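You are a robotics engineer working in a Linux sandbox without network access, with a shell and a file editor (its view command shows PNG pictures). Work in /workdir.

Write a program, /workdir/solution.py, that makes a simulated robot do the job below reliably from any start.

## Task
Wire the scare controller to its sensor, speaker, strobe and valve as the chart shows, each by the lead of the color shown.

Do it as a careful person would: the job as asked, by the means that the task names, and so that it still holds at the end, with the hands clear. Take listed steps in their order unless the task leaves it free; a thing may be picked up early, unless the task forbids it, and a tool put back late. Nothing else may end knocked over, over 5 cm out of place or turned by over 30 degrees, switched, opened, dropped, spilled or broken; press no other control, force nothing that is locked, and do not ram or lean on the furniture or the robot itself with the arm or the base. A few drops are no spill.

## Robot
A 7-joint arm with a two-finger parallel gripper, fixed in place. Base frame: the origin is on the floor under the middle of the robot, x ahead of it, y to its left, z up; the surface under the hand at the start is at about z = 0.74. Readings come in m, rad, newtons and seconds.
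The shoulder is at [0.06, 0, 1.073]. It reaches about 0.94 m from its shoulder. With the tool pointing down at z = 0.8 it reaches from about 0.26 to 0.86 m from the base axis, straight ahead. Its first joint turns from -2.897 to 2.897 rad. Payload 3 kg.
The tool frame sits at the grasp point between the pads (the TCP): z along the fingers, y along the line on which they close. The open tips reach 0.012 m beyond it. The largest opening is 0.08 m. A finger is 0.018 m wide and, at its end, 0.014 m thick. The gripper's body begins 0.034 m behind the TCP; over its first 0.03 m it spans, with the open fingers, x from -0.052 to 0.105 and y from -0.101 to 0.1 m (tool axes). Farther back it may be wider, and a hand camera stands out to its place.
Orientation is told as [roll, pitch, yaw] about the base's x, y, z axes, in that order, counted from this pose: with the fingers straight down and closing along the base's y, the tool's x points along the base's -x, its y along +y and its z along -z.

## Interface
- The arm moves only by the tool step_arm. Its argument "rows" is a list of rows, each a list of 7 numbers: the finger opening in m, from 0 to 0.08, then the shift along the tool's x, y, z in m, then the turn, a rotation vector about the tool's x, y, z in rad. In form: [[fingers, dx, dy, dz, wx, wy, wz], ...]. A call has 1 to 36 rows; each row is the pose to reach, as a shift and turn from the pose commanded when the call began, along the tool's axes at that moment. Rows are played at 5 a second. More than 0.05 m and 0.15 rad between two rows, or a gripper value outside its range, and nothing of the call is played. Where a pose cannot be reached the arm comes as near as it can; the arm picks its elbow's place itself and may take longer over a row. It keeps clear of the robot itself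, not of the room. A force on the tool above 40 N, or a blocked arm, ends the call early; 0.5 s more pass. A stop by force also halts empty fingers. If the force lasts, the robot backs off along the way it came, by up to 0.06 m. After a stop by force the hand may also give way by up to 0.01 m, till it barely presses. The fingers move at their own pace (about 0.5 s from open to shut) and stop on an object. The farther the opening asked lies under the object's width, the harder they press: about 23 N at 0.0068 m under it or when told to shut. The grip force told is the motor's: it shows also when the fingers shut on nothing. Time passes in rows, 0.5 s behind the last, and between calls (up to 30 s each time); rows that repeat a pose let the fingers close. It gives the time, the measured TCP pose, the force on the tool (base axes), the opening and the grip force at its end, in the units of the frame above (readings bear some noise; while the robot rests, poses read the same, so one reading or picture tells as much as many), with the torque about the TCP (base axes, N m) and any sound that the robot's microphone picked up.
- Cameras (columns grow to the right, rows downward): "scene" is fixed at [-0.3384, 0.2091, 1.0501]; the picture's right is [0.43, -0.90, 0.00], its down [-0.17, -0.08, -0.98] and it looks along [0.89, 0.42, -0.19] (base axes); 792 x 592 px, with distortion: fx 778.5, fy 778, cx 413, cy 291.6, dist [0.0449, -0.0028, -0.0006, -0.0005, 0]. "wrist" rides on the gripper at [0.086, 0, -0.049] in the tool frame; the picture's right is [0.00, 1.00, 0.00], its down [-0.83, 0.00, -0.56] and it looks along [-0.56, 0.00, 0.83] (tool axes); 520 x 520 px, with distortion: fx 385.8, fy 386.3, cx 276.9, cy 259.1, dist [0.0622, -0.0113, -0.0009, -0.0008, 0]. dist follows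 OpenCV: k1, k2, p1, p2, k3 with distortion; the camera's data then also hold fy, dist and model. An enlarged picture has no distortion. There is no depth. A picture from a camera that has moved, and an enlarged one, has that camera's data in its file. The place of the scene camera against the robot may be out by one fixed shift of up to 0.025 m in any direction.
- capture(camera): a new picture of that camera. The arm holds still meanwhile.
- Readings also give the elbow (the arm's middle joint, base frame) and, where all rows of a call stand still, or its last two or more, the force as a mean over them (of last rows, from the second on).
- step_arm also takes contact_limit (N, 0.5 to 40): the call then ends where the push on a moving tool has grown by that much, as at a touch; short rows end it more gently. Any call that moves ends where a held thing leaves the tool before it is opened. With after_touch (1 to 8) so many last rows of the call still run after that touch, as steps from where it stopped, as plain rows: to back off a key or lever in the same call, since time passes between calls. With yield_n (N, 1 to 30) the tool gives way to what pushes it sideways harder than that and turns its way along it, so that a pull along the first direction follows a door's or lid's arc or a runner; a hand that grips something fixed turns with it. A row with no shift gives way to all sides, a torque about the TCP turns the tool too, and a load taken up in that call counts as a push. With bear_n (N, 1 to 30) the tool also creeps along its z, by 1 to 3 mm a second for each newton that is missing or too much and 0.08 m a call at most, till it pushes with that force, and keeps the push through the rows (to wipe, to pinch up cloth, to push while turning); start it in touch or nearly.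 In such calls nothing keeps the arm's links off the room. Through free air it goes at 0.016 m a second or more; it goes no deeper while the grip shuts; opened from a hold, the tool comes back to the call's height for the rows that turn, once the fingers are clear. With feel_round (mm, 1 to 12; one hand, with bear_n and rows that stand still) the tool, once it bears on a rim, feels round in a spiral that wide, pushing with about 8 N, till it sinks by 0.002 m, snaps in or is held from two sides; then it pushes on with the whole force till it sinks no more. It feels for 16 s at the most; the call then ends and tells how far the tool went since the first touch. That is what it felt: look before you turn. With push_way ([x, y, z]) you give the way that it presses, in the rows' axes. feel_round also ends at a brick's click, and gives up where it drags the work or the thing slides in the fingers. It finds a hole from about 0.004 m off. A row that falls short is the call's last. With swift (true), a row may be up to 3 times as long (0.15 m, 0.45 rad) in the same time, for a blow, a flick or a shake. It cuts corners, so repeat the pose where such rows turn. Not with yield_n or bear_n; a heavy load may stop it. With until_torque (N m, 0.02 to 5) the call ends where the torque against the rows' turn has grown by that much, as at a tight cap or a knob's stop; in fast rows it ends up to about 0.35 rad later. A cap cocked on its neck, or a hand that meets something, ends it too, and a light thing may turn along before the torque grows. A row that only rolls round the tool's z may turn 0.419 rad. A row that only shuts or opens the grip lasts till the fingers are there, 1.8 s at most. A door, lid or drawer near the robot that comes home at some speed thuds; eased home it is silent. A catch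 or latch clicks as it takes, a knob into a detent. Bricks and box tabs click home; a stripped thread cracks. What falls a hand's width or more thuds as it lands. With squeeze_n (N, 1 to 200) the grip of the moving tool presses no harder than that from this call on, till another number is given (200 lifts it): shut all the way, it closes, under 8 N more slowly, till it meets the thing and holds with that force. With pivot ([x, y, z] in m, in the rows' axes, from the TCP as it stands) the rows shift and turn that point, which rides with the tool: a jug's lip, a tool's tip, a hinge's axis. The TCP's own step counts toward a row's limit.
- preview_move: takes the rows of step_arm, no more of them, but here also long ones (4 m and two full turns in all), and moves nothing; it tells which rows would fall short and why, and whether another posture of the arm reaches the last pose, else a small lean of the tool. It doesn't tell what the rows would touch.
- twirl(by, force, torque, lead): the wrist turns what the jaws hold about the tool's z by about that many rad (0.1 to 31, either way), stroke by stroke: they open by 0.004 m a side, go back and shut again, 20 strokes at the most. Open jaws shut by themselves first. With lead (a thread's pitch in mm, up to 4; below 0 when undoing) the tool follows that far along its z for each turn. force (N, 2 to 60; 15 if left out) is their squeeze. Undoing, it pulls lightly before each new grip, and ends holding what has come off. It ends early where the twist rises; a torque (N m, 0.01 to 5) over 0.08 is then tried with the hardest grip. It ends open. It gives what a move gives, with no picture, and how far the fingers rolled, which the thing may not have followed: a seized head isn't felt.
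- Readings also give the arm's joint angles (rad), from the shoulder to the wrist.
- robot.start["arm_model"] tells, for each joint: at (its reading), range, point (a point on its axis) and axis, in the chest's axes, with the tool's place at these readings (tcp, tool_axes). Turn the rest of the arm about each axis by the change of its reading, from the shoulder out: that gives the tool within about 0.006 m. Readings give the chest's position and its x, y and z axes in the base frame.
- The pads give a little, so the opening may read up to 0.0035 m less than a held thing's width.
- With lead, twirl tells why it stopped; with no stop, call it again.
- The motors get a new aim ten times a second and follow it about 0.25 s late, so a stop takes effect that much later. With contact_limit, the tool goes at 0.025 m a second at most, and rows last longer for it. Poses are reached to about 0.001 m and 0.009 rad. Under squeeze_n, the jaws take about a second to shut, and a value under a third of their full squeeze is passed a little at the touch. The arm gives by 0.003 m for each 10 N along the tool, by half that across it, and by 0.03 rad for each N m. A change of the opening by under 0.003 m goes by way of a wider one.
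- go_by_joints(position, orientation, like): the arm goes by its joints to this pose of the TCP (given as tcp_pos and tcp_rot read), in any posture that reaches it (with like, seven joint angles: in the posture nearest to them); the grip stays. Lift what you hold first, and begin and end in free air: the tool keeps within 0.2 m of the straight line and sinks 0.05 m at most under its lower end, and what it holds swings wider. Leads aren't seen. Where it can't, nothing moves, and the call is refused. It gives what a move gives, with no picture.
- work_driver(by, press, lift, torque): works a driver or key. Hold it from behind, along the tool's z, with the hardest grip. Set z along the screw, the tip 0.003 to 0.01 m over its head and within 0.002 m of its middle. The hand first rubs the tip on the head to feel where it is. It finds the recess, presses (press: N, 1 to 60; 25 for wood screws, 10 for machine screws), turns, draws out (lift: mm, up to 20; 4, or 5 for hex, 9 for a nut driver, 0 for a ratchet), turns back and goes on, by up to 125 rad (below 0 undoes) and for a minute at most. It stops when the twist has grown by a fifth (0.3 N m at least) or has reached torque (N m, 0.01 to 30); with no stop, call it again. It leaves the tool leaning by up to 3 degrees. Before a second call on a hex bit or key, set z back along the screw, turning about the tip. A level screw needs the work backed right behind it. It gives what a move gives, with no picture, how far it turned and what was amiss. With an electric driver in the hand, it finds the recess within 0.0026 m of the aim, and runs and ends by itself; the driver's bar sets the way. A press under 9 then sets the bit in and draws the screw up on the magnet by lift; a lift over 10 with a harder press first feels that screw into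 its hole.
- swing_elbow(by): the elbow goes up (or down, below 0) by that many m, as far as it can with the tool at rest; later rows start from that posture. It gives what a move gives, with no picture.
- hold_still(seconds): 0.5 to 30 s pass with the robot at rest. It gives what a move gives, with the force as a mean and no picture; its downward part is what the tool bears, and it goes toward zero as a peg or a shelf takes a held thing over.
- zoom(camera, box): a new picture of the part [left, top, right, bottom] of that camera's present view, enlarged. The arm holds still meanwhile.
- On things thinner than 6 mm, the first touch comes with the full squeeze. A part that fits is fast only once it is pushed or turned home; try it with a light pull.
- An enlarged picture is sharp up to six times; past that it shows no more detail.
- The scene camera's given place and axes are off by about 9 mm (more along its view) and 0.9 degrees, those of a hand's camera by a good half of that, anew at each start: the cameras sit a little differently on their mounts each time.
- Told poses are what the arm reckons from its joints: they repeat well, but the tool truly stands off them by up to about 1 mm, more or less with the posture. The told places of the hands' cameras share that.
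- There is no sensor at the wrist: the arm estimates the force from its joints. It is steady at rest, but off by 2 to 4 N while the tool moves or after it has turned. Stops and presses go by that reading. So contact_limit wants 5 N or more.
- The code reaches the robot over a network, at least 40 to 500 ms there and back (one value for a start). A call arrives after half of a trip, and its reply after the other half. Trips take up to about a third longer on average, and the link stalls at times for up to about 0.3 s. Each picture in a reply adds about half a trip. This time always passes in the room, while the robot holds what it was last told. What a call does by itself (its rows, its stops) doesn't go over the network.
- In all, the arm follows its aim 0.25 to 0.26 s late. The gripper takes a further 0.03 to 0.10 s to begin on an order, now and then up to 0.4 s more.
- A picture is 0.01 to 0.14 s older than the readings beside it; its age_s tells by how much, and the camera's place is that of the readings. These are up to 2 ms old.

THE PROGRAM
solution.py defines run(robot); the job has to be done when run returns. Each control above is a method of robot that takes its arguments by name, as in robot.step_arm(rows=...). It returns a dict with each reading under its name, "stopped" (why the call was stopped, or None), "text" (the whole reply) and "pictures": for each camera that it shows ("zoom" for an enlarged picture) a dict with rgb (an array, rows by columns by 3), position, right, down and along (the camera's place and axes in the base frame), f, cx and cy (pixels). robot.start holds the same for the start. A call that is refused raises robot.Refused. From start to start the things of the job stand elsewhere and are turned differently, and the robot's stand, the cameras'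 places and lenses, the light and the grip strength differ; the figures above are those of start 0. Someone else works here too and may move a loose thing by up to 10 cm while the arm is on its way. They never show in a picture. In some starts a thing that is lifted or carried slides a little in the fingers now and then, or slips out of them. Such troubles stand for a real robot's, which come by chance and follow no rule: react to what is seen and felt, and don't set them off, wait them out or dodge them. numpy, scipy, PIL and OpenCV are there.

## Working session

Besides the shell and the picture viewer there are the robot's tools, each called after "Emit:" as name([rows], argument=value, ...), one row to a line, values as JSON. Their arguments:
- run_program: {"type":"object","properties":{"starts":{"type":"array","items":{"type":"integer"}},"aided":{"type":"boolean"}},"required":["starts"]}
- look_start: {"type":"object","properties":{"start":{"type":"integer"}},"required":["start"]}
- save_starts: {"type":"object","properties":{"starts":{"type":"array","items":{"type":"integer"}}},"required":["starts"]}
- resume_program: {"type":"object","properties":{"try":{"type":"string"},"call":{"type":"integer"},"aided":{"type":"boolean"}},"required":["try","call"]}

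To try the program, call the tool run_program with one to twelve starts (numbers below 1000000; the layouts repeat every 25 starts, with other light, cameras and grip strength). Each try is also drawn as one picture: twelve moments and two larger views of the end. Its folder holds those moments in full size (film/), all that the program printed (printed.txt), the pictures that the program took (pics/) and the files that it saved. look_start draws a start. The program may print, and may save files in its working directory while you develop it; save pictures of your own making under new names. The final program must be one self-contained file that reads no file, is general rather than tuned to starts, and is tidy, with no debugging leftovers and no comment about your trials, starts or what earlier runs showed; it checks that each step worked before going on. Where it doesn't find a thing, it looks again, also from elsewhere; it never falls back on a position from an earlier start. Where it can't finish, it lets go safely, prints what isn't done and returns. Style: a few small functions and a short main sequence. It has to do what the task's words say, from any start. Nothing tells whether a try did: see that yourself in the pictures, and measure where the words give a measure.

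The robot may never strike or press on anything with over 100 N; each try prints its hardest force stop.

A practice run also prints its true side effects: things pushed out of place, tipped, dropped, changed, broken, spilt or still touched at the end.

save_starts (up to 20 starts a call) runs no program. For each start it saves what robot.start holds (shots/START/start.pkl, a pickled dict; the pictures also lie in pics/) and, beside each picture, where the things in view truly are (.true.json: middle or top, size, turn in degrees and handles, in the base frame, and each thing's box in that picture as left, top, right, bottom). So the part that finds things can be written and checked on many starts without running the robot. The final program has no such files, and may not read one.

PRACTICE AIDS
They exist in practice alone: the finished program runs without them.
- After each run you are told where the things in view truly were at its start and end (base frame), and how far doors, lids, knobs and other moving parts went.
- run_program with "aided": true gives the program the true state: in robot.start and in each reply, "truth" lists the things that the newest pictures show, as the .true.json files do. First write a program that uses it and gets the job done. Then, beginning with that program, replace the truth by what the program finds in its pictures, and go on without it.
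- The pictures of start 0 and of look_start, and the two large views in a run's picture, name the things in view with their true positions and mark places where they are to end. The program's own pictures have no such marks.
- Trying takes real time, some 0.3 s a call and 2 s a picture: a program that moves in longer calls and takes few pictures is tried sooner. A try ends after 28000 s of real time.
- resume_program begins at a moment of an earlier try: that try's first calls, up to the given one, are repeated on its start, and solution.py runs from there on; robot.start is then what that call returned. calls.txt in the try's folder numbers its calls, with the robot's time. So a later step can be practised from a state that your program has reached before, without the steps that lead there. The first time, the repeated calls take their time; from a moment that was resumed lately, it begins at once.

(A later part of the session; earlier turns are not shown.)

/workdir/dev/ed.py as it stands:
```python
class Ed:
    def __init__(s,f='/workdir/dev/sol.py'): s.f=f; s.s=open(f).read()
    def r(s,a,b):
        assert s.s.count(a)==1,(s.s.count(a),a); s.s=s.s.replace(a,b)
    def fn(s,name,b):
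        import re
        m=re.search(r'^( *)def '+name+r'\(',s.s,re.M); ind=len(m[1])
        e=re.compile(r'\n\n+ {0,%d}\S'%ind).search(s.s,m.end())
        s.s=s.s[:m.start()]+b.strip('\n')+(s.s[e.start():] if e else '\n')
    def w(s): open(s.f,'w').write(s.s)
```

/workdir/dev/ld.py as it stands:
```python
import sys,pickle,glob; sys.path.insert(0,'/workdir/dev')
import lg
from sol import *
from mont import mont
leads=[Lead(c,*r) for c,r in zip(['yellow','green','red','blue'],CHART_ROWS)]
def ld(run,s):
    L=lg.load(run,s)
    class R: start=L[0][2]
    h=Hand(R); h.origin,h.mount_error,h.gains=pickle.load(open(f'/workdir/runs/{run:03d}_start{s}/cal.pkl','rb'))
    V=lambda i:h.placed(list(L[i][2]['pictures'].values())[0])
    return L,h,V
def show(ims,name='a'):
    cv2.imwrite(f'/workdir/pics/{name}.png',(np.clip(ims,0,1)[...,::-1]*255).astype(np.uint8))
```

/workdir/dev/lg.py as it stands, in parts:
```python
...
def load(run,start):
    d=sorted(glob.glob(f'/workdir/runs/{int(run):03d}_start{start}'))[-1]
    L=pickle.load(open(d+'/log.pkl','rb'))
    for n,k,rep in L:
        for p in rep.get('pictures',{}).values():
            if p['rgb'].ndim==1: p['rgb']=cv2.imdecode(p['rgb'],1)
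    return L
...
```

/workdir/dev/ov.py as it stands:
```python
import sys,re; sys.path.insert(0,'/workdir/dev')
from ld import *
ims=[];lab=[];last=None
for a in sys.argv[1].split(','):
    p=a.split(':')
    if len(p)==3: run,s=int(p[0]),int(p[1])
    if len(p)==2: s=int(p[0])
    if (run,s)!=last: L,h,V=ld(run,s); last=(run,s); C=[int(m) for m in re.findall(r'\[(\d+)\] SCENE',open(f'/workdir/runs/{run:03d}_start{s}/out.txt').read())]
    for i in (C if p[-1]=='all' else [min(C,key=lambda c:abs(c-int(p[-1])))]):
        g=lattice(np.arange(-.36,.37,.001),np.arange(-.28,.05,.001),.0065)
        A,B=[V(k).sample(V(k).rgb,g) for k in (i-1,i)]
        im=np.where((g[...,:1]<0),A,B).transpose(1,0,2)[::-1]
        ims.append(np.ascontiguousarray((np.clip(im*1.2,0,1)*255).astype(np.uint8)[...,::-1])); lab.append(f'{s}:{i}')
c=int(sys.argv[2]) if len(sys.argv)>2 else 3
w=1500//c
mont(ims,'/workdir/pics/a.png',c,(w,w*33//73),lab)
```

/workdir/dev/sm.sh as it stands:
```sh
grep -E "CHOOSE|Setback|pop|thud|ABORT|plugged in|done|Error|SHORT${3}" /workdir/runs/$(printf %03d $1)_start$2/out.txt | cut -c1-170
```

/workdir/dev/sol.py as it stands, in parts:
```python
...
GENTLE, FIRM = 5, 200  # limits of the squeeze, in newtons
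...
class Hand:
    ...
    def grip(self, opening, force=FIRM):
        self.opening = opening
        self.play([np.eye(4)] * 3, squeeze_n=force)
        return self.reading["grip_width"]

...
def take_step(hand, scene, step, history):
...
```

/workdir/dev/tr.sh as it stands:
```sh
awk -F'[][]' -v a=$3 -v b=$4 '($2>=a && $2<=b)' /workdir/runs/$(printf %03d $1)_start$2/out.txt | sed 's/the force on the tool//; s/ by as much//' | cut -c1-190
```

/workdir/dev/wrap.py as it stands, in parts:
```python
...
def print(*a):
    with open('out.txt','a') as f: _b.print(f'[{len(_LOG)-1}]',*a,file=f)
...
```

```bash
cd /workdir/dev; grep GAPS ../runs/022_*/out.txt | sed "s/'[A-Z 12]*': //g; s/.*start//"; sh tr.sh 22 102 352 368 | cut -c1-130; sh sm.sh 22 103 '|SCENE' | awk -F'[][]' '$2>=150 && $2<=290' | cut -c1-150; python3 ov.py 22:103:158,22:103:223,22:109:128,22:109:335 2
```

```text
102/out.txt:[334] GAPS {-0.2, 0.1, 0.7, 0.2, 0.2, 1.2, 0.3, 0.8}
102/out.txt:[362] GAPS {0.2, 0.2, 0.5, -0.1, 0.4, 1.4, 0.6, 0.7}
102/out.txt:[390] GAPS {0.0, 0.3, 0.5, 0.4, 0.4, 0.2, 0.8, 0.7}
103/out.txt:[443] GAPS {-0.2, 0.2, -0.2, 0.1, 0.0, 0.8, 0.5, 0.2}
104/out.txt:[336] GAPS {-0.1, -0.3, -0.1, -0.3, 0.0, 0.2, 0.5, 0.1}
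106/out.txt:[320] GAPS {-0.4, -0.1, -0.6, -0.7, -0.3, -0.3, -0.4, 0.2}
109/out.txt:[355] GAPS {0.2, -0.2, 0.0, 0.2, 0.0, 0.3, 0.6, 0.4}
110/out.txt:[288] GAPS {-0.3, 0.1, 0.0, 0.2, 0.9, 0.2, 0.7, 0.7}
111/out.txt:[318] GAPS {1.6, 0.0, 0.0, 0.5, -0.1, 0.3, 0.5, 0.1}
111/out.txt:[345] GAPS {0.1, 0.1, 0.3, 0.6, 0.4, 0.2, 0.9, 0.2}
112/out.txt:[283] GAPS {-0.1, -0.1, 0.0, 0.2, 0.4, 0.1, 0.2, 0.0}
113/out.txt:[312] GAPS {-0.1, 0.4, 0.0, 0.3, 0.3, 0.0, 0.6, 0.3}
117/out.txt:[322] GAPS {-0.2, 0.2, 0.0, 0.1, 0.7, 0.1, 0.1, 0.4}
121/out.txt:[391] GAPS {-0.4, -0.2, 0.7, 0.3, 0.7, 0.2, 0.9, 0.8}
124/out.txt:[320] GAPS {-0.1, -0.1, -0.2, 0.6, 0.3, 0.0, 0.5, 0.3}
[353]    mv [-13.2 -81.2 214.3] yaw 90  F [-2.7, -0.1, -1.1] w 0.0796  
[355]    mv [ 13.8 -81.2 215.8] yaw 90  F [-1.2, -0.9, -1.4] w 0.0796  
[357]    mv [ 41.8 -81.1 214.7] yaw 90  F [0.3, 0.7, -2.5] w 0.0796  
[359]    mv [105.3 -81.5 214.2] yaw 90  F [-2.9, 1.1, -1.8] w 0.0796  
[361]    mv [170.9 -80.9 214.5] yaw 90  F [-0.8, 0.8, -1.6] w 0.0796  
[362] GAPS {'SENSOR': 0.2, 'STROBE': 0.2, 'TRIG': 0.5, 'AUDIO': -0.1, 'OUT 1': 0.4, 'OUT 2': 1.4, 'SPEAKER': 0.6, 'VALVE': 0.7}
[362] PRESS OUT 2 0.001400000000000113
[363]    mv [ 60.2 -18.6 110.3] yaw 90  F [-1.2, 1.1, -0.5] w 0.0221  
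[364]    mv [ 59.4 -19.6  45.9] yaw 90  F [-0.9, 0.0, 0.3] w 0.0221  
[365]    mv [ 60.1 -20.   45.8] yaw 90  F [0.6, 0.3, 0.6] w 0.0121  
[366]    mv [ 60.4 -19.7  45.8] yaw 90 row 5:  changed a F [1.3, 0.2, -0.5] w 0.0121  
[367]    mv [ 60.6 -19.6  45.9] yaw 90 row 7:  changed a F [1.6, -5.2, 1.9] w 0.0121  
[367] PUSH False [ 0.6 -0.2  0.6]
[368]    mv [ 60.6 -19.6  45.9] yaw 90  F [1.2, -2.4, -0.7] w 0.022  
[157] SCENE t=295 y(111,-214,0) y(-249,-172,170) g(-270,-215,-170) g(87,-160,-10) r(195,-179,10) r(-166,-215,-170) b(-43,-161,170) {'VALVE': 0}
[157] CHOOSE blue sides [ -38. -162.   16.] yaw 170 cost 0.66 OUT 2 [2, 2, 2, 2]
[166] Setback: the blue plug isn't held by its sides
[172] SCENE t=333 y(111,-214,0) y(-250,-172,170) g(-268,-214,-170) g(88,-157,-10) r(195,-179,10) r(-167,-215,-170) b(-42,-157,170) {'VALVE': 0}
[172] CHOOSE blue sides [ -37. -158.   16.] yaw 170 cost 0.10 OUT 2 [2, 2, 2, 2]
[181] Setback: the blue plug isn't held by its sides
[187] SCENE t=371 y(111,-214,0) y(-250,-172,170) g(-266,-214,-170) g(90,-157,-10) r(195,-179,10) r(-166,-215,-170) b(-40,-155,170) {'VALVE': 0}
[187] CHOOSE blue sides, reversed [ -45. -154.   16.] yaw -10 cost 1.39 room [2, 2, 2, 2]
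[196] Setback: the blue plug isn't held by its sides, reversed
[202] SCENE t=409 y(111,-214,0) y(-249,-172,170) g(-264,-213,-170) g(91,-156,-10) r(195,-179,10) r(-166,-215,-170) b(-39,-153,170) {'VALVE': 0}
[202] CHOOSE blue ends [ -40. -158.   22.] yaw 80 cost 1.72 room [2, 2, 2, 2]
[222] SCENE t=444 y(111,-214,0) y(-250,-172,170) g(-247,-210,-160) g(101,-132,-10) r(195,-179,10) r(-167,-216,-170) b(-29,-123,170) {'VALVE': 0}
[222] CHOOSE blue sides [ -24. -124.   16.] yaw 170 cost 0.44 OUT 2 [2, 2, 2, 2]
[231] Setback: the blue plug isn't held by its sides
[237] SCENE t=481 y(111,-214,0) y(-250,-172,170) g(-246,-209,-160) r(195,-179,10) r(-166,-215,-170) b(-29,-120,170) {'VALVE': 0}
[240] SCENE t=485 y(-249,-172,170) y(112,-215,0) g(-245,-209,-160) g(101,-133,-10) r(196,-179,10) r(-165,-216,-170) b(-29,-120,170) {'VALVE': 0}
[240] CHOOSE blue sides [ -24. -121.   16.] yaw 170 cost 0.17 OUT 2 [2, 2, 2, 2]
[249] Setback: the blue plug isn't held by its sides
[255] SCENE t=522 y(111,-214,0) y(-249,-172,170) g(-244,-208,-160) r(195,-179,10) r(-166,-215,-170) b(-29,-117,170) {'VALVE': 0}
[258] SCENE t=527 y(112,-214,0) y(-249,-172,170) g(-244,-208,-160) g(101,-133,-10) r(195,-179,10) r(-166,-215,-170) b(-29,-117,170) {'VALVE': 0}
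[258] CHOOSE blue ends [ -30. -122.   22.] yaw 80 cost 1.35 room [2, 2, 2, 2]
[278] SCENE t=563 y(111,-214,0) y(-250,-172,170) g(126,-142,30) g(-226,-205,180) r(195,-179,10) r(-166,-215,-170) b(9,-164,170) {'VALVE': 0}
[278] CHOOSE blue sides [  14. -165.   16.] yaw 170 cost -0.41 OUT 2 [2, 1, 2, 2]
```

View /workdir/pics/a.png

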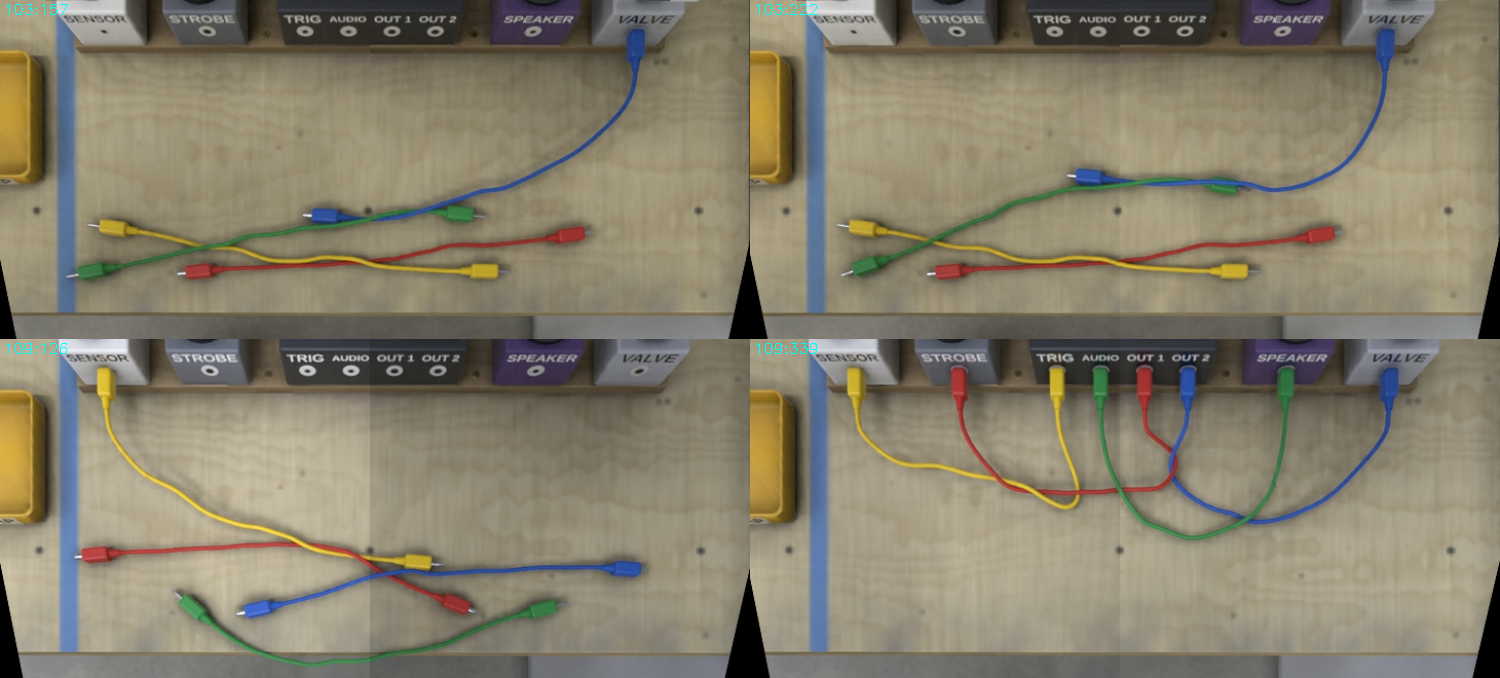

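```bash
cd /workdir/dev && cat > gp.py <<'E'
import re,glob,sys,numpy as np,ast,collections,pickle
for run in (18,19,20,21,22):
  G=collections.defaultdict(list); per=[]
  for d in sorted(glob.glob('/workdir/runs/%03d_start*'%int(run))):
    lines=open(d+'/out.txt').read().split('\n')
    g=[l for l in lines if 'GAPS' in l]
    if not g: continue
    g=ast.literal_eval(g[0][g[0].index('{'):]); w={}; j=None; ng=0
    for l in lines:
        if 'CHOOSE' in l: j=re.search(r'cost \S+ ([^[]*)',l)[1].strip(); w[j]=None
        elif ' mv ' in l and j and w[j] is None:
            x=float(re.search(r' w (\S+)',l)[1])
            if x<.014: w[j]=int(l[1:l.index(']')])
    calls=open(d+'/calls.txt').read().split('\n')
    L=pickle.load(open(d+'/log.pkl','rb'))
    for k in g: G[L[w[k]][1].get('squeeze_n')].append(g[k])
    per.append((d.split('start')[-1],round(np.mean(list(g.values())),2).item(),sum(k.get('squeeze_n')==5 for n,k,r in L)))
  print(run,{k:(len(v),round(np.median(v),2).item(),round(np.mean(v),2).item()) for k,v in G.items()})
print(per)
E
python3 gp.py
```

```text
Traceback (most recent call last):
  File "/workdir/dev/gp.py", line 16, in <module>
    for k in g: G[L[w[k]][1].get('squeeze_n')].append(g[k])
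                    ~^^^
KeyError: 'STROBE'
```

```bash
cd /workdir/dev && sed -i "s/    for k in g: G/    for k in g.keys()\&{k for k in w if w[k]}: G/" gp.py && python3 gp.py
```

```text
18 {None: (87, 0.1, 0.15)}
19 {5: (96, 0.1, 0.11)}
20 {5: (96, 0.05, 0.04)}
21 {5: (96, 0.1, 0.12)}
22 {200: (74, 0.15, 0.18), 5: (22, 0.15, 0.19)}
[('102', 0.41, 3), ('103', 0.18, 18), ('104', 0.0, 3), ('106', -0.32, 3), ('109', 0.19, 12), ('110', 0.31, 2), ('111', 0.36, 3), ('112', 0.09, 3), ('113', 0.22, 2), ('117', 0.18, 2), ('121', 0.38, 2), ('124', 0.16, 1)]
```

```bash
cd /workdir/runs && grep -h "Setback" 01[3789]_*/out.txt 02*/out.txt | sed 's/^\[[0-9]*\] //; s/yellow\|green\|red\|blue/C/; s/row [0-9]*/row N/' | cut -c1-110 | sort | uniq -c | sort -rn; grep "expected\|in sight" 01[3789]_*/out.txt 02*/out.txt; cd ../dev; sh tr.sh 22 102 183 193 | cut -c1-140; cat > mvd.py <<'E'
# plugs that moved between two surveys though another lead was handled
import re,glob,numpy as np
for d in sorted(glob.glob('/workdir/runs/01[3789]_start*')+glob.glob('/workdir/runs/02*_start*')):
    prev=None;col=None
    for l in open(d+'/out.txt'):
        if 'CHOOSE' in l: col=l.split()[2][0]
        if 'SCENE' in l:
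            P=[(c,np.array([float(x),float(y)])) for c,x,y in re.findall(r'(\w)\((-?\d+),(-?\d+),',l)]
            if prev:
                for c in 'ygrb':
                    a=[p for k,p in prev if k==c]; b=[p for k,p in P if k==c]
                    if c!=col and len(a)==2==len(b):
                        m=[min(np.linalg.norm(p-q) for q in a) for p in b]
                        if min(m)>25: print(d[-12:],l.split()[0],c,'handled',col,np.round(m))
            prev=P
E
python3 mvd.py
```

```text
     18 Setback: the C plug isn't held by its sides
     11 Setback: the C plug isn't held by its ends
      8 Setback: the C plug isn't where it was expected
      8 Setback: no loose plug can be taken
      5 Setback: the C plug has slid too far in the fingers
      3 Setback: the C plug doesn't go into SPEAKER
      2 Setback: the hand has no room at the C plug
      2 Setback: the C plug isn't in sight
      2 Setback: the C plug isn't held by its sides, reversed
      1 Setback: the arm doesn't reach there
      1 Setback: the C plug doesn't go into TRIG
      1 Setback: stopped in row N: the held thing left the tool; the commanded pose is now the measuC one
      1 Setback: stopped in row N: the force on the tool passed its limit at 40 N (the readings are from after the sto
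013_start0/out.txt:[281] Setback: the blue plug isn't where it was expected
013_start2/out.txt:[225] Setback: the green plug isn't where it was expected
013_start3/out.txt:[288] Setback: the red plug isn't where it was expected
013_start3/out.txt:[297] Setback: the red plug isn't in sight
013_start3/out.txt:[306] Setback: the red plug isn't where it was expected
013_start3/out.txt:[315] Setback: the red plug isn't in sight
013_start3/out.txt:[341] Setback: the red plug isn't where it was expected
017_start21/out.txt:[230] Setback: the blue plug isn't where it was expected
017_start21/out.txt:[255] Setback: the blue plug isn't where it was expected
021_start84/out.txt:[229] Setback: the blue plug isn't where it was expected
[183] SCENE t=329 y(-272,-189,-170) y(88,-180,-10) g(-118,-204,-170) r(272,-215,0) r(-91,-212,180) {'OUT 2': 0, 'SPEAKER': 0, 'VALVE': 0}
[183] CHOOSE green sides [-113. -203.   16.] yaw 178 cost 0.12 AUDIO [2, 1, 1, 2]
[184]    mv [-112.8 -204.3  109.8] yaw 178  F [-0.9, 1.0, 0.4] w 0.0245  
[185]   fit green [-118.4 -203.9    5.6] hd -170 d [ 0.4 -0.2 -0.9] [-4.   0.8  0.3]
[186]    mv [-113.6 -206.3   41.7] yaw 178  F [-0.3, 1.3, -0.2] w 0.0245  
[187]    mv [-113.8 -202.7   31.6] yaw 179  F [1.1, -0.3, 1.8] w 0.0245  
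[188]    mv [-112.9 -203.3   15.7] yaw 178  F [0.1, -0.1, -0.2] w 0.0245  
[189]    mv [-112.9 -203.4   15.8] yaw 178  F [-1.0, -0.3, 0.4] w 0.0187  
[190]    mv [-112.9 -203.4   15.8] yaw 178  F [-0.8, -0.7, 0.4] w 0.0238  
[191]    mv [-113.1 -203.3   19.4] yaw 178  F [-0.5, 0.9, -2.2] w 0.0238  
[192]    mv [-112.8 -203.3   19.4] yaw 178  F [-0.3, 0.9, -0.4] w 0.0185  
[192] Setback: the green plug isn't held by its sides
[193]    mv [-112.8 -203.3   19.4] yaw 178  F [-0.7, 0.9, -2.6] w 0.0284  
s/013_start3 [95] b handled g [112.  36.]
s/013_start3 [229] r handled y [148. 157.]
s/013_start4 [242] y handled b [66. 76.]
s/013_start4 [284] r handled y [43. 39.]
s/013_start9 [177] r handled b [132. 173.]
/017_start10 [60] r handled g [31. 35.]
/017_start16 [59] y handled r [72. 34.]
/017_start20 [57] r handled y [75. 95.]
/017_start21 [215] g handled b [41. 25.]
/017_start21 [264] r handled b [93. 70.]
/017_start21 [267] r handled b [47. 62.]
/018_start28 [94] b handled g [27. 50.]
/018_start28 [169] g handled b [80. 41.]
/020_start51 [246] r handled b [62. 95.]
/020_start53 [98] b handled g [ 52. 104.]
/020_start66 [311] r handled y [30. 87.]
/020_start73 [217] g handled b [32. 32.]
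/021_start78 [208] g handled b [72. 72.]
022_start109 [253] b handled r [29. 32.]
```

```bash
cd /workdir/dev && python3 - <<'E'
from ed import *
e=Ed()
e.r('''def take_step(hand, scene, step, history):
''','''def take_step(hand, scene, step, history):
    """Do the step; the history counts each lead's steps and the holds that have failed on it."""
''')
e.r('history[jack] >= 2','history[jack] >= 3')
e.r('''    if hand.grip(0, GENTLE if crowded else FIRM) > grasp.hold.most:  # pass over the caught cord
        hand.grip(grasp.hold.opening)
''','''    if hand.grip(0, GENTLE if crowded else FIRM) > grasp.hold.most:
        hand.grip(grasp.hold.opening)  # another cord is caught: shut again above it
''')
e.r('''The hand camera finds the row of boxes and is calibrated on their jacks and on the finger pads.
From then on all places are in the row's frame: x along the boxes, y into them from their front
faces, z up from the table. Poses are 4 x 4 matrices; a plug's x axis points along its pin.
''','''The hand camera finds the row of boxes, is calibrated on their jacks and on the finger pads, and
reads the chart's colors. Then the robot looks over the table before every step: it lays leads out
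of each other's way, pushes each plug in till it snaps, and at last checks that all are home.

Places are in the row's frame: x along the boxes, y into them from their front faces, z up from
the table. Poses are 4 x 4 matrices; a plug's x axis points along its pin.
''')
e.w()
import ast,re
src=open('sol.py').read(); t=ast.parse(src)
names=[n.name for n in ast.walk(t) if isinstance(n,(ast.FunctionDef,ast.ClassDef))]+[n.id for n in ast.walk(t) if isinstance(n,ast.Name) and isinstance(n.ctx,ast.Store)]+[a.asname or a.name for n in ast.walk(t) if isinstance(n,(ast.Import,ast.ImportFrom)) for a in n.names]
print('unused',[n for n in set(names) if len(re.findall(r'\b'+n+r'\b',src))<2])
print(sorted(((n.end_lineno-n.lineno+1,n.name) for n in ast.walk(t) if isinstance(n,ast.FunctionDef)))[-6:])
E
awk 'length>100' sol.py; grep -n "print(\|open(\|truth" sol.py; cp sol.py sol_v8.py; cp sol.py ../solution.py; sed -n 1,72p ../solution.py
```

```text
unused ['run']
[(18, 'read_scene'), (18, 'steps_for'), (19, 'plug_in'), (22, 'wire'), (23, 'calibrate'), (26, 'fit_plug')]
952:            print("Setback:", setback)
966:        print(f"Not plugged in: {missing}" if missing else "All four leads are plugged in.")
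969:        print("The wiring isn't done:", trouble)
"""Wire the scare controller to its four devices as the chart shows.

The hand camera finds the row of boxes, is calibrated on their jacks and on the finger pads, and
reads the chart's colors. Then the robot looks over the table before every step: it lays leads out
of each other's way, pushes each plug in till it snaps, and at last checks that all are home.

Places are in the row's frame: x along the boxes, y into them from their front faces, z up from
the table. Poses are 4 x 4 matrices; a plug's x axis points along its pin.
"""
from collections import Counter, namedtuple
from contextlib import suppress
from itertools import product

import cv2
import numpy as np
from scipy.optimize import least_squares
from scipy.spatial.transform import Rotation

TABLE_Z = 0.74
JACK_X = {"SENSOR": -0.245, "STROBE": -0.15, "TRIG": -0.06, "AUDIO": -0.02,
          "OUT 1": 0.02, "OUT 2": 0.06, "SPEAKER": 0.15, "VALVE": 0.245}
JACK_Z = 0.036
RINGED_JACKS = ("STROBE", "TRIG", "AUDIO", "OUT 1", "OUT 2", "SPEAKER")
# The chart's rows from the top: the two jacks, and the length of the pin that they take.
CHART_ROWS = ((("TRIG", "SENSOR"), 0.014), (("AUDIO", "SPEAKER"), 0.014),
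              (("OUT 1", "STROBE"), 0.010), (("OUT 2", "VALVE"), 0.010))
# Hue and its tolerance in degrees, and the least saturation.
LEAD_TINTS = {"yellow": (51, 11, 0.52), "green": (128, 42, 0.33),
              "red": (358, 20, 0.42), "blue": (225, 20, 0.52)}
# How much paler a held plug's back and its top may look; the top mirrors what is behind it.
SHEENS = {"yellow": (1, 1.8), "green": (1.3, 3.3), "red": (1, 2.2), "blue": (1.5, 2.6)}
SPEAKER_TINT, DOME_TINT = (285, 35, 0.25), (27, 10, 0.7)

BODY = np.array([0.013, 0.0065, 0.0065])  # half the size of a plug's body
BOOT_END = -0.023
HOME_GAP = 0.00105  # the most that shows between a seated plug and its box
LEAN = 18  # degrees that the hand leans back to stay clear of the boxes
GENTLE, FIRM = 5, 200  # limits of the squeeze, in newtons
CORD_Z, GRASP_Z, OVER_PIN_Z, DRAG_Z, CARRY_Z, HOVER_Z = 0.0135, 0.0158, 0.0225, 0.06, 0.08, 0.11
LOOP_Y = -0.155  # a lead that is plugged in hangs out nearly so far
BRINK_Y, HANGING_Y = -0.235, -0.27  # plugs seen beyond these are at the table's edge, or over it
MAP_X, MAP_Y = np.arange(-0.42, 0.40, 0.001), np.arange(-0.30, 0.04, 0.001)
# What the hand keeps clear of, as blocks on the table: least x and y, greatest x, y and z.
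TRAY, WALL = (-0.44, -0.135, -0.32, -0.005, 0.024), (0.38, -1, 1, 1, 1)
SOLIDS = (TRAY, WALL, (-0.285, -0.002, 0.285, 0.1, 0.012),  # plank
          (-0.276, 0, 0.276, 0.1, 0.065),  # boxes
          (-0.264, 0.011, -0.226, 0.1, 0.082),  # the sensor's dome
          (-0.168, 0.011, -0.132, 0.1, 0.095),  # the strobe's dome
          (0.228, 0.011, 0.262, 0.1, 0.09))  # the valve's coil
# How far a plug may be from where it is expected: three shifts and three turns, in its own axes.
ON_TABLE = np.array([0.004, 0.004, 0.001, 0.1, 0.04, 0.2])
IN_FINGERS = np.array([0.002, 0.001, 0.004, 0.02, 0.08, 0.01])
# How much worse a pinch on a plug's ends is when the fingers are askew by so many degrees.
ASKEW_COSTS = {0: 0, 8: 0.13, 16: 0.4, 28: 1.0, 48: 0.8}

Lead = namedtuple("Lead", "color jacks pin")
Plug = namedtuple("Plug", "lead pose")
Scene = namedtuple("Scene", "loose plugged masks clutter")
Step = namedtuple("Step", "aim grasp")
Grasp = namedtuple("Grasp", "cost hold pose plug")
# The ways to hold a lead: the opening, and the least and greatest width that the fingers then read.
Hold = namedtuple("Hold", "name opening least most")
HOLDS = SIDES, REVERSED, ENDS, CORD = (
    Hold("sides", 0.024, 0.011, 0.0137), Hold("sides, reversed", 0.024, 0.011, 0.0137),
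    Hold("ends", 0.04, 0.011, 0.03), Hold("cord", 0.014, 0.0008, 0.005))


class Setback(Exception):
    """A step didn't work; the hand has to let go and look again."""


# ---------------------------------------------------------------- geometry
```

Emit:
run_program(starts=[125,126,130,132,133,139,140,141,143,144,145,147])

```text
start 125: the program ran to its end; ended at 542 s after 288 calls; force stops 1, the hardest at 40 N; side effects: none; picture: runs/023_start125/film.png
truly, at the start (base frame, m): yellow lead middle [0.399, 0.471, 0.743]; yellow plug middle [0.216, 0.473, 0.746], turned -24.0 degrees; yellow plug middle [0.582, 0.469, 0.746], turned 6.0 degrees; green lead middle [0.406, 0.6, 0.743]; green plug middle [0.225, 0.625, 0.746], turned 1.0 degrees; green plug middle [0.587, 0.575, 0.746], turned 10.0 degrees; red lead middle [0.483, 0.442, 0.743]; red plug middle [0.302, 0.448, 0.746], turned -5.0 degrees; red plug middle [0.663, 0.436, 0.746], turned -21.0 degrees; blue lead middle [0.427, 0.541, 0.743]; blue plug middle [0.246, 0.545, 0.746], turned 16.0 degrees; blue plug middle [0.607, 0.536, 0.746], turned 2.0 degrees; scrap tray middle [0.045, 0.57, 0.752], turned 0.0 degrees
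truly, at the end (base frame, m): yellow lead middle [0.26, 0.541, 0.758]; yellow plug middle [0.17, 0.629, 0.776], turned 172.0 degrees; yellow plug middle [0.355, 0.629, 0.776], turned -73.0 degrees; green lead middle [0.482, 0.539, 0.757]; green plug middle [0.395, 0.629, 0.776], turned 92.0 degrees; green plug middle [0.565, 0.629, 0.776], turned -112.0 degrees; red lead middle [0.347, 0.538, 0.76]; red plug middle [0.265, 0.627, 0.776], turned -171.0 degrees; red plug middle [0.435, 0.627, 0.775], turned -76.0 degrees; blue lead middle [0.571, 0.54, 0.76]; blue plug middle [0.475, 0.627, 0.776], turned 137.0 degrees; blue plug middle [0.66, 0.627, 0.776], turned -175.0 degrees; wiring chart middle [0.369, 0.885, 0.873], turned -13.0 degrees
Setback: the green plug isn't held by its ends
All four leads are plugged in.

start 126: the program ran to its end; ended at 669 s after 320 calls; force stops 0; side effects: none; picture: runs/023_start126/film.png
truly, at the start (base frame, m): yellow lead middle [0.185, 0.417, 0.743]; yellow plug middle [0.002, 0.403, 0.746], turned -18.0 degrees; yellow plug middle [0.367, 0.432, 0.746], turned 12.0 degrees; green lead middle [0.447, 0.573, 0.743]; green plug middle [0.264, 0.574, 0.746], turned 8.0 degrees; green plug middle [0.63, 0.572, 0.746], turned 18.0 degrees; red lead middle [0.416, 0.419, 0.743]; red plug middle [0.239, 0.383, 0.746], turned 8.0 degrees; red plug middle [0.594, 0.455, 0.746], turned -8.0 degrees; blue lead middle [0.282, 0.497, 0.743]; blue plug middle [0.103, 0.524, 0.746], turned 8.0 degrees; blue plug middle [0.461, 0.469, 0.746], turned -5.0 degrees; scrap tray middle [-0.055, 0.52, 0.752], turned 0.0 degrees
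truly, at the end (base frame, m): yellow lead middle [0.159, 0.492, 0.757]; yellow plug middle [0.07, 0.579, 0.776], turned 136.0 degrees; yellow plug middle [0.255, 0.579, 0.776], turned -170.0 degrees; green lead middle [0.382, 0.49, 0.756]; green plug middle [0.295, 0.579, 0.776], turned 94.0 degrees; green plug middle [0.465, 0.579, 0.776], turned -47.0 degrees; red lead middle [0.267, 0.496, 0.76]; red plug middle [0.165, 0.577, 0.776], turned 40.0 degrees; red plug middle [0.335, 0.577, 0.776], turned -82.0 degrees; blue lead middle [0.439, 0.507, 0.764]; blue plug middle [0.375, 0.577, 0.776], turned 69.0 degrees; blue plug middle [0.56, 0.577, 0.776], turned -90.0 degrees; wiring chart middle [0.334, 0.863, 0.873], turned -1.0 degrees
All four leads are plugged in.

start 130: the program ran to its end; ended at 21 s after 22 calls; force stops 0; side effects: none; picture: runs/023_start130/film.png
truly, at the start (base frame, m): yellow lead middle [0.264, 0.474, 0.743]; yellow plug middle [0.081, 0.48, 0.746], turned -25.0 degrees; yellow plug middle [0.447, 0.468, 0.746], turned 5.0 degrees; green lead middle [0.3, 0.623, 0.743]; green plug middle [0.117, 0.624, 0.746], turned 8.0 degrees; green plug middle [0.483, 0.623, 0.746], turned 18.0 degrees; red lead middle [0.196, 0.522, 0.743]; red plug middle [0.02, 0.56, 0.746], turned 55.0 degrees; red plug middle [0.374, 0.487, 0.746], turned -106.0 degrees; blue lead middle [0.31, 0.53, 0.743]; blue plug middle [0.13, 0.543, 0.746], turned 12.0 degrees; blue plug middle [0.49, 0.517, 0.746], turned 1.0 degrees; knurled bezel middle [-0.27, 0.495, 0.753], turned 90.0 degrees; scrap tray middle [-0.155, 0.57, 0.752], turned 0.0 degrees
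truly, at the end (base frame, m): yellow lead middle [0.264, 0.474, 0.743]; yellow plug middle [0.081, 0.48, 0.746], turned -25.0 degrees; green lead middle [0.3, 0.623, 0.743]; green plug middle [0.117, 0.624, 0.746], turned 8.0 degrees; green plug middle [0.483, 0.623, 0.746], turned 18.0 degrees; red lead middle [0.196, 0.522, 0.743]; red plug middle [0.02, 0.56, 0.746], turned 55.0 degrees; red plug middle [0.374, 0.487, 0.746], turned -106.0 degrees; blue lead middle [0.31, 0.53, 0.743]; blue plug middle [0.13, 0.543, 0.746], turned 12.0 degrees; scrap tray middle [-0.155, 0.57, 0.752], turned 0.0 degrees
The wiring isn't done: the arm doesn't reach there

start 132: the program ran to its end; ended at 16 s after 22 calls; force stops 0; side effects: none; picture: runs/023_start132/film.png
truly, at the start (base frame, m): yellow lead middle [0.323, 0.546, 0.743]; yellow plug middle [0.14, 0.552, 0.746], turned -35.0 degrees; yellow plug middle [0.506, 0.541, 0.746], turned -15.0 degrees; green lead middle [0.316, 0.602, 0.744]; green plug middle [0.134, 0.593, 0.746], turned 7.0 degrees; green plug middle [0.494, 0.575, 0.746], turned 29.0 degrees; red lead middle [0.205, 0.489, 0.743]; red plug middle [0.025, 0.487, 0.746], turned -2.0 degrees; red plug middle [0.386, 0.492, 0.746], turned -19.0 degrees; blue lead middle [0.237, 0.607, 0.743]; blue plug middle [0.066, 0.635, 0.746], turned -21.0 degrees; blue plug middle [0.407, 0.554, 0.746], turned 37.0 degrees; knurled bezel middle [-0.22, 0.545, 0.753], turned 90.0 degrees; scrap tray middle [-0.105, 0.62, 0.752], turned 0.0 degrees
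truly, at the end (base frame, m): yellow lead middle [0.323, 0.546, 0.743]; yellow plug middle [0.14, 0.552, 0.746], turned -35.0 degrees; yellow plug middle [0.506, 0.541, 0.746], turned -15.0 degrees; green lead middle [0.316, 0.602, 0.744]; green plug middle [0.134, 0.593, 0.746], turned 7.0 degrees; green plug middle [0.494, 0.575, 0.746], turned 29.0 degrees; red lead middle [0.205, 0.489, 0.743]; red plug middle [0.025, 0.487, 0.746], turned -2.0 degrees; red plug middle [0.386, 0.492, 0.746], turned -19.0 degrees; blue lead middle [0.237, 0.607, 0.743]; blue plug middle [0.066, 0.635, 0.746], turned -21.0 degrees; blue plug middle [0.407, 0.554, 0.746], turned 37.0 degrees; scrap tray middle [-0.105, 0.62, 0.752], turned 0.0 degrees
The wiring isn't done: the arm doesn't reach there

start 133: the program ran to its end; ended at 546 s after 288 calls; force stops 0; side effects: none; picture: runs/023_start133/film.png
truly, at the start (base frame, m): yellow lead middle [0.211, 0.413, 0.743]; yellow plug middle [0.029, 0.398, 0.746], turned -9.0 degrees; yellow plug middle [0.393, 0.425, 0.746], turned 6.0 degrees; green lead middle [0.282, 0.534, 0.743]; green plug middle [0.099, 0.547, 0.746], turned 5.0 degrees; green plug middle [0.464, 0.521, 0.746], turned 14.0 degrees; red lead middle [0.395, 0.388, 0.743]; red plug middle [0.215, 0.375, 0.746], turned -37.0 degrees; red plug middle [0.575, 0.38, 0.746], turned -73.0 degrees; blue lead middle [0.367, 0.455, 0.743]; blue plug middle [0.186, 0.446, 0.746], turned 20.0 degrees; blue plug middle [0.547, 0.464, 0.746], turned 6.0 degrees
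truly, at the end (base frame, m): yellow lead middle [0.11, 0.491, 0.758]; yellow plug middle [0.02, 0.579, 0.776], turned 105.0 degrees; yellow plug middle [0.205, 0.579, 0.776], turned -163.0 degrees; green lead middle [0.333, 0.489, 0.757]; green plug middle [0.245, 0.579, 0.776], turned 107.0 degrees; green plug middle [0.415, 0.579, 0.776], turned -167.0 degrees; red lead middle [0.197, 0.488, 0.76]; red plug middle [0.115, 0.577, 0.776], turned 91.0 degrees; red plug middle [0.285, 0.577, 0.776], turned -95.0 degrees; blue lead middle [0.42, 0.491, 0.76]; blue plug middle [0.325, 0.577, 0.776], turned -114.0 degrees; blue plug middle [0.51, 0.577, 0.776], turned -96.0 degrees; wiring chart middle [0.233, 0.872, 0.873], turned 8.0 degrees
All four leads are plugged in.

start 139: the program ran to its end; ended at 488 s after 272 calls; force stops 0; side effects: none; picture: runs/023_start139/film.png
truly, at the start (base frame, m): yellow lead middle [0.178, 0.412, 0.743]; yellow plug middle [-0.004, 0.395, 0.746], turned -17.0 degrees; yellow plug middle [0.36, 0.43, 0.746], turned 13.0 degrees; green lead middle [0.367, 0.542, 0.743]; green plug middle [0.186, 0.512, 0.747], turned 12.0 degrees; green plug middle [0.548, 0.57, 0.746], turned 103.0 degrees; red lead middle [0.265, 0.377, 0.743]; red plug middle [0.084, 0.362, 0.746], turned 2.0 degrees; red plug middle [0.445, 0.392, 0.746], turned -15.0 degrees; blue lead middle [0.273, 0.503, 0.743]; blue plug middle [0.096, 0.534, 0.746], turned -7.0 degrees; blue plug middle [0.451, 0.469, 0.746], turned -2.0 degrees; scrap tray middle [-0.105, 0.52, 0.752], turned 0.0 degrees
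truly, at the end (base frame, m): yellow lead middle [0.11, 0.491, 0.758]; yellow plug middle [0.02, 0.579, 0.776], turned 136.0 degrees; yellow plug middle [0.205, 0.579, 0.776], turned 145.0 degrees; green lead middle [0.333, 0.489, 0.758]; green plug middle [0.245, 0.579, 0.776], turned 105.0 degrees; green plug middle [0.415, 0.579, 0.776], turned -96.0 degrees; red lead middle [0.196, 0.488, 0.76]; red plug middle [0.115, 0.577, 0.776], turned 132.0 degrees; red plug middle [0.285, 0.577, 0.776], turned -57.0 degrees; blue lead middle [0.42, 0.491, 0.757]; blue plug middle [0.325, 0.577, 0.776], turned 95.0 degrees; blue plug middle [0.51, 0.577, 0.776], turned -89.0 degrees; wiring chart middle [0.395, 0.864, 0.873], turned -2.0 degrees
All four leads are plugged in.

start 140: the program ran to its end; ended at 598 s after 309 calls; force stops 0; side effects: none; picture: runs/023_start140/film.png
truly, at the start (base frame, m): yellow lead middle [0.151, 0.439, 0.743]; yellow plug middle [-0.03, 0.464, 0.746], turned -28.0 degrees; yellow plug middle [0.332, 0.412, 0.746], turned -16.0 degrees; green lead middle [0.339, 0.583, 0.743]; green plug middle [0.158, 0.551, 0.747], turned 10.0 degrees; green plug middle [0.519, 0.615, 0.746], turned 35.0 degrees; red lead middle [0.276, 0.453, 0.744]; red plug middle [0.098, 0.422, 0.746], turned -4.0 degrees; red plug middle [0.455, 0.48, 0.746], turned 34.0 degrees; blue lead middle [0.224, 0.552, 0.743]; blue plug middle [0.045, 0.577, 0.746], turned 7.0 degrees; blue plug middle [0.403, 0.527, 0.746], turned 1.0 degrees
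truly, at the end (base frame, m): yellow lead middle [0.059, 0.54, 0.761]; yellow plug middle [-0.03, 0.629, 0.776], turned 124.0 degrees; yellow plug middle [0.155, 0.629, 0.776], turned -18.0 degrees; green lead middle [0.283, 0.539, 0.759]; green plug middle [0.195, 0.629, 0.776], turned 87.0 degrees; green plug middle [0.365, 0.629, 0.776], turned -101.0 degrees; red lead middle [0.146, 0.539, 0.757]; red plug middle [0.065, 0.627, 0.776], turned 35.0 degrees; red plug middle [0.235, 0.627, 0.776], turned -79.0 degrees; blue lead middle [0.37, 0.541, 0.757]; blue plug middle [0.275, 0.627, 0.776], turned 116.0 degrees; blue plug middle [0.46, 0.627, 0.776], turned -87.0 degrees; wiring chart middle [0.286, 0.936, 0.873], turned -1.0 degrees
All four leads are plugged in.

start 141: the program ran to its end; ended at 606 s after 322 calls; force stops 0; side effects: none; picture: runs/023_start141/film.png
truly, at the start (base frame, m): yellow lead middle [0.274, 0.395, 0.743]; yellow plug middle [0.091, 0.383, 0.746], turned -19.0 degrees; yellow plug middle [0.456, 0.407, 0.746], turned 12.0 degrees; green lead middle [0.232, 0.521, 0.743]; green plug middle [0.05, 0.511, 0.746], turned 13.0 degrees; green plug middle [0.415, 0.537, 0.746], turned 29.0 degrees; red lead middle [0.444, 0.489, 0.744]; red plug middle [0.271, 0.537, 0.747], turned -23.0 degrees; red plug middle [0.623, 0.464, 0.746], turned -58.0 degrees; blue lead middle [0.327, 0.505, 0.743]; blue plug middle [0.152, 0.461, 0.746], turned 35.0 degrees; blue plug middle [0.503, 0.548, 0.746], turned 15.0 degrees
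truly, at the end (base frame, m): yellow lead middle [0.159, 0.491, 0.761]; yellow plug middle [0.07, 0.579, 0.776], turned 171.0 degrees; yellow plug middle [0.255, 0.579, 0.776], turned -29.0 degrees; green lead middle [0.383, 0.489, 0.757]; green plug middle [0.295, 0.579, 0.776], turned 127.0 degrees; green plug middle [0.465, 0.579, 0.776], turned -100.0 degrees; red lead middle [0.248, 0.489, 0.759]; red plug middle [0.165, 0.577, 0.776], turned 31.0 degrees; red plug middle [0.335, 0.577, 0.776], turned 39.0 degrees; blue lead middle [0.47, 0.491, 0.76]; blue plug middle [0.375, 0.577, 0.776], turned -124.0 degrees; blue plug middle [0.56, 0.577, 0.776], turned -100.0 degrees; wiring chart middle [0.386, 0.848, 0.873], turned 20.0 degrees
All four leads are plugged in.

start 143: the program ran to its end; ended at 536 s after 280 calls; force stops 0; side effects: none; picture: runs/023_start143/film.png
truly, at the start (base frame, m): yellow lead middle [0.259, 0.494, 0.743]; yellow plug middle [0.078, 0.471, 0.746], turned -95.0 degrees; yellow plug middle [0.441, 0.517, 0.746], turned 55.0 degrees; green lead middle [0.395, 0.642, 0.743]; green plug middle [0.216, 0.68, 0.746], turned -3.0 degrees; green plug middle [0.574, 0.603, 0.746], turned 6.0 degrees; red lead middle [0.401, 0.502, 0.743]; red plug middle [0.221, 0.504, 0.747], turned -9.0 degrees; red plug middle [0.581, 0.515, 0.746], turned 74.0 degrees; blue lead middle [0.249, 0.545, 0.743]; blue plug middle [0.071, 0.515, 0.746], turned 27.0 degrees; blue plug middle [0.428, 0.575, 0.746], turned 13.0 degrees; scrap tray middle [-0.055, 0.62, 0.752], turned 0.0 degrees; knurled bezel middle [-0.17, 0.545, 0.753], turned 90.0 degrees
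truly, at the end (base frame, m): yellow lead middle [0.159, 0.591, 0.761]; yellow plug middle [0.07, 0.679, 0.776], turned 108.0 degrees; yellow plug middle [0.255, 0.679, 0.776], turned -82.0 degrees; green lead middle [0.383, 0.59, 0.757]; green plug middle [0.295, 0.679, 0.776], turned 103.0 degrees; green plug middle [0.465, 0.679, 0.776], turned -83.0 degrees; red lead middle [0.247, 0.589, 0.759]; red plug middle [0.165, 0.677, 0.776], turned 140.0 degrees; red plug middle [0.335, 0.677, 0.776], turned -66.0 degrees; blue lead middle [0.47, 0.591, 0.76]; blue plug middle [0.375, 0.677, 0.776], turned 171.0 degrees; blue plug middle [0.56, 0.677, 0.776], turned -90.0 degrees; wiring chart middle [0.273, 0.962, 0.873], turned -15.0 degrees
All four leads are plugged in.

start 144: the program ran to its end; ended at 477 s after 269 calls; force stops 0; side effects: none; picture: runs/023_start144/film.png
truly, at the start (base frame, m): yellow lead middle [0.267, 0.49, 0.744]; yellow plug middle [0.086, 0.472, 0.746], turned -77.0 degrees; yellow plug middle [0.447, 0.509, 0.746], turned 78.0 degrees; green lead middle [0.347, 0.595, 0.743]; green plug middle [0.17, 0.619, 0.746], turned -1.0 degrees; green plug middle [0.518, 0.535, 0.746], turned -8.0 degrees; red lead middle [0.334, 0.484, 0.743]; red plug middle [0.154, 0.491, 0.746], turned -10.0 degrees; red plug middle [0.514, 0.483, 0.746], turned -11.0 degrees; blue lead middle [0.281, 0.575, 0.744]; blue plug middle [0.101, 0.56, 0.746], turned 141.0 degrees; blue plug middle [0.461, 0.596, 0.747], turned 7.0 degrees; scrap tray middle [-0.055, 0.62, 0.752], turned 0.0 degrees
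truly, at the end (base frame, m): yellow lead middle [0.16, 0.591, 0.758]; yellow plug middle [0.07, 0.679, 0.776], turned 113.0 degrees; yellow plug middle [0.255, 0.679, 0.776], turned 78.0 degrees; green lead middle [0.383, 0.59, 0.757]; green plug middle [0.295, 0.679, 0.776], turned 94.0 degrees; green plug middle [0.465, 0.679, 0.776], turned -68.0 degrees; red lead middle [0.247, 0.588, 0.76]; red plug middle [0.165, 0.677, 0.776], turned 129.0 degrees; red plug middle [0.335, 0.677, 0.776], turned -66.0 degrees; blue lead middle [0.471, 0.591, 0.76]; blue plug middle [0.375, 0.677, 0.776], turned 38.0 degrees; blue plug middle [0.56, 0.677, 0.776], turned -100.0 degrees; wiring chart middle [0.372, 0.951, 0.873], turned 9.0 degrees
All four leads are plugged in.

start 145: the program ran to its end; ended at 667 s after 307 calls; force stops 0; side effects: none; picture: runs/023_start145/film.png
truly, at the start (base frame, m): yellow lead middle [0.196, 0.482, 0.743]; yellow plug middle [0.014, 0.486, 0.746], turned -32.0 degrees; yellow plug middle [0.379, 0.496, 0.746], turned 22.0 degrees; green lead middle [0.339, 0.546, 0.743]; green plug middle [0.156, 0.546, 0.746], turned 9.0 degrees; green plug middle [0.522, 0.546, 0.746], turned 18.0 degrees; red lead middle [0.274, 0.452, 0.743]; red plug middle [0.094, 0.438, 0.746], turned 4.0 degrees; red plug middle [0.454, 0.465, 0.746], turned -15.0 degrees; blue lead middle [0.308, 0.602, 0.743]; blue plug middle [0.128, 0.594, 0.746], turned 20.0 degrees; blue plug middle [0.489, 0.61, 0.746], turned 6.0 degrees
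truly, at the end (base frame, m): yellow lead middle [0.11, 0.541, 0.758]; yellow plug middle [0.02, 0.629, 0.776], turned 117.0 degrees; yellow plug middle [0.205, 0.629, 0.776], turned -73.0 degrees; green lead middle [0.333, 0.539, 0.759]; green plug middle [0.245, 0.629, 0.775], turned 78.0 degrees; green plug middle [0.415, 0.629, 0.776], turned -77.0 degrees; red lead middle [0.195, 0.539, 0.757]; red plug middle [0.115, 0.627, 0.776], turned 169.0 degrees; red plug middle [0.285, 0.626, 0.775], turned -82.0 degrees; blue lead middle [0.42, 0.541, 0.757]; blue plug middle [0.325, 0.627, 0.776], turned 98.0 degrees; blue plug middle [0.51, 0.627, 0.776], turned -82.0 degrees; wiring chart middle [0.253, 0.935, 0.873], turned -9.0 degrees
All four leads are plugged in.

start 147: the program ran to its end; ended at 653 s after 309 calls; force stops 0; side effects: none; picture: runs/023_start147/film.png
truly, at the start (base frame, m): yellow lead middle [0.306, 0.607, 0.744]; yellow plug middle [0.124, 0.597, 0.746], turned 20.0 degrees; yellow plug middle [0.488, 0.617, 0.746], turned 90.0 degrees; green lead middle [0.172, 0.626, 0.744]; green plug middle [-0.01, 0.613, 0.746], turned -2.0 degrees; green plug middle [0.354, 0.646, 0.747], turned 8.0 degrees; red lead middle [0.245, 0.49, 0.743]; red plug middle [0.064, 0.484, 0.746], turned -1.0 degrees; red plug middle [0.426, 0.497, 0.746], turned -17.0 degrees; blue lead middle [0.302, 0.616, 0.743]; blue plug middle [0.129, 0.659, 0.746], turned -17.0 degrees; blue plug middle [0.475, 0.564, 0.746], turned -22.0 degrees
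truly, at the end (base frame, m): yellow lead middle [0.059, 0.592, 0.758]; yellow plug middle [-0.03, 0.679, 0.776], turned 89.0 degrees; yellow plug middle [0.155, 0.679, 0.776], turned -106.0 degrees; green lead middle [0.283, 0.589, 0.757]; green plug middle [0.195, 0.679, 0.776], turned 102.0 degrees; green plug middle [0.365, 0.679, 0.775], turned -104.0 degrees; red lead middle [0.147, 0.588, 0.759]; red plug middle [0.065, 0.677, 0.775], turned 95.0 degrees; red plug middle [0.235, 0.677, 0.776], turned -70.0 degrees; blue lead middle [0.37, 0.591, 0.757]; blue plug middle [0.275, 0.677, 0.775], turned 90.0 degrees; blue plug middle [0.46, 0.677, 0.776], turned -83.0 degrees; wiring chart middle [0.228, 0.965, 0.873], turned -2.0 degrees
All four leads are plugged in.
```

```bash
cd /workdir/runs; for d in 023_*; do echo "$d: $(cat $d/printed.txt | tr '\n' '|' | cut -c1-400)"; done; head -c 600 023_start125/calls.txt
```

```text
023_start125: Setback: the green plug isn't held by its ends|All four leads are plugged in.|
023_start126: All four leads are plugged in.|
023_start130: The wiring isn't done: the arm doesn't reach there|
023_start132: The wiring isn't done: the arm doesn't reach there|
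023_start133: All four leads are plugged in.|
023_start139: All four leads are plugged in.|
023_start140: All four leads are plugged in.|
023_start141: All four leads are plugged in.|
023_start143: All four leads are plugged in.|
023_start144: All four leads are plugged in.|
023_start145: All four leads are plugged in.|
023_start147: All four leads are plugged in.|
1 3.3 s step_arm
2 3.5 s capture
3 5.0 s step_arm
4 5.2 s capture
5 6.8 s step_arm
6 6.9 s capture
7 9.0 s step_arm
8 9.2 s capture
9 11.2 s step_arm
10 11.4 s capture
11 13.7 s step_arm
12 13.8 s capture
13 16.3 s step_arm
14 16.5 s capture
15 18.8 s step_arm
16 18.9 s capture
17 21.2 s step_arm
18 21.4 s capture
19 24.2 s step_arm
20 24.3 s capture
21 26.5 s step_arm
22 26.6 s zoom
23 26.9 s zoom
24 34.2 s step_arm
25 34.4 s zoom
26 36.5 s step_arm
27 37.8 s step_arm
28 40.8 s step_arm
29 42.3 s step_arm
30 43.6 s step_arm
31 45.6 s step_arm
32 48.1 s step_arm
33 49.1 s step_arm
34 50.4 s st
```

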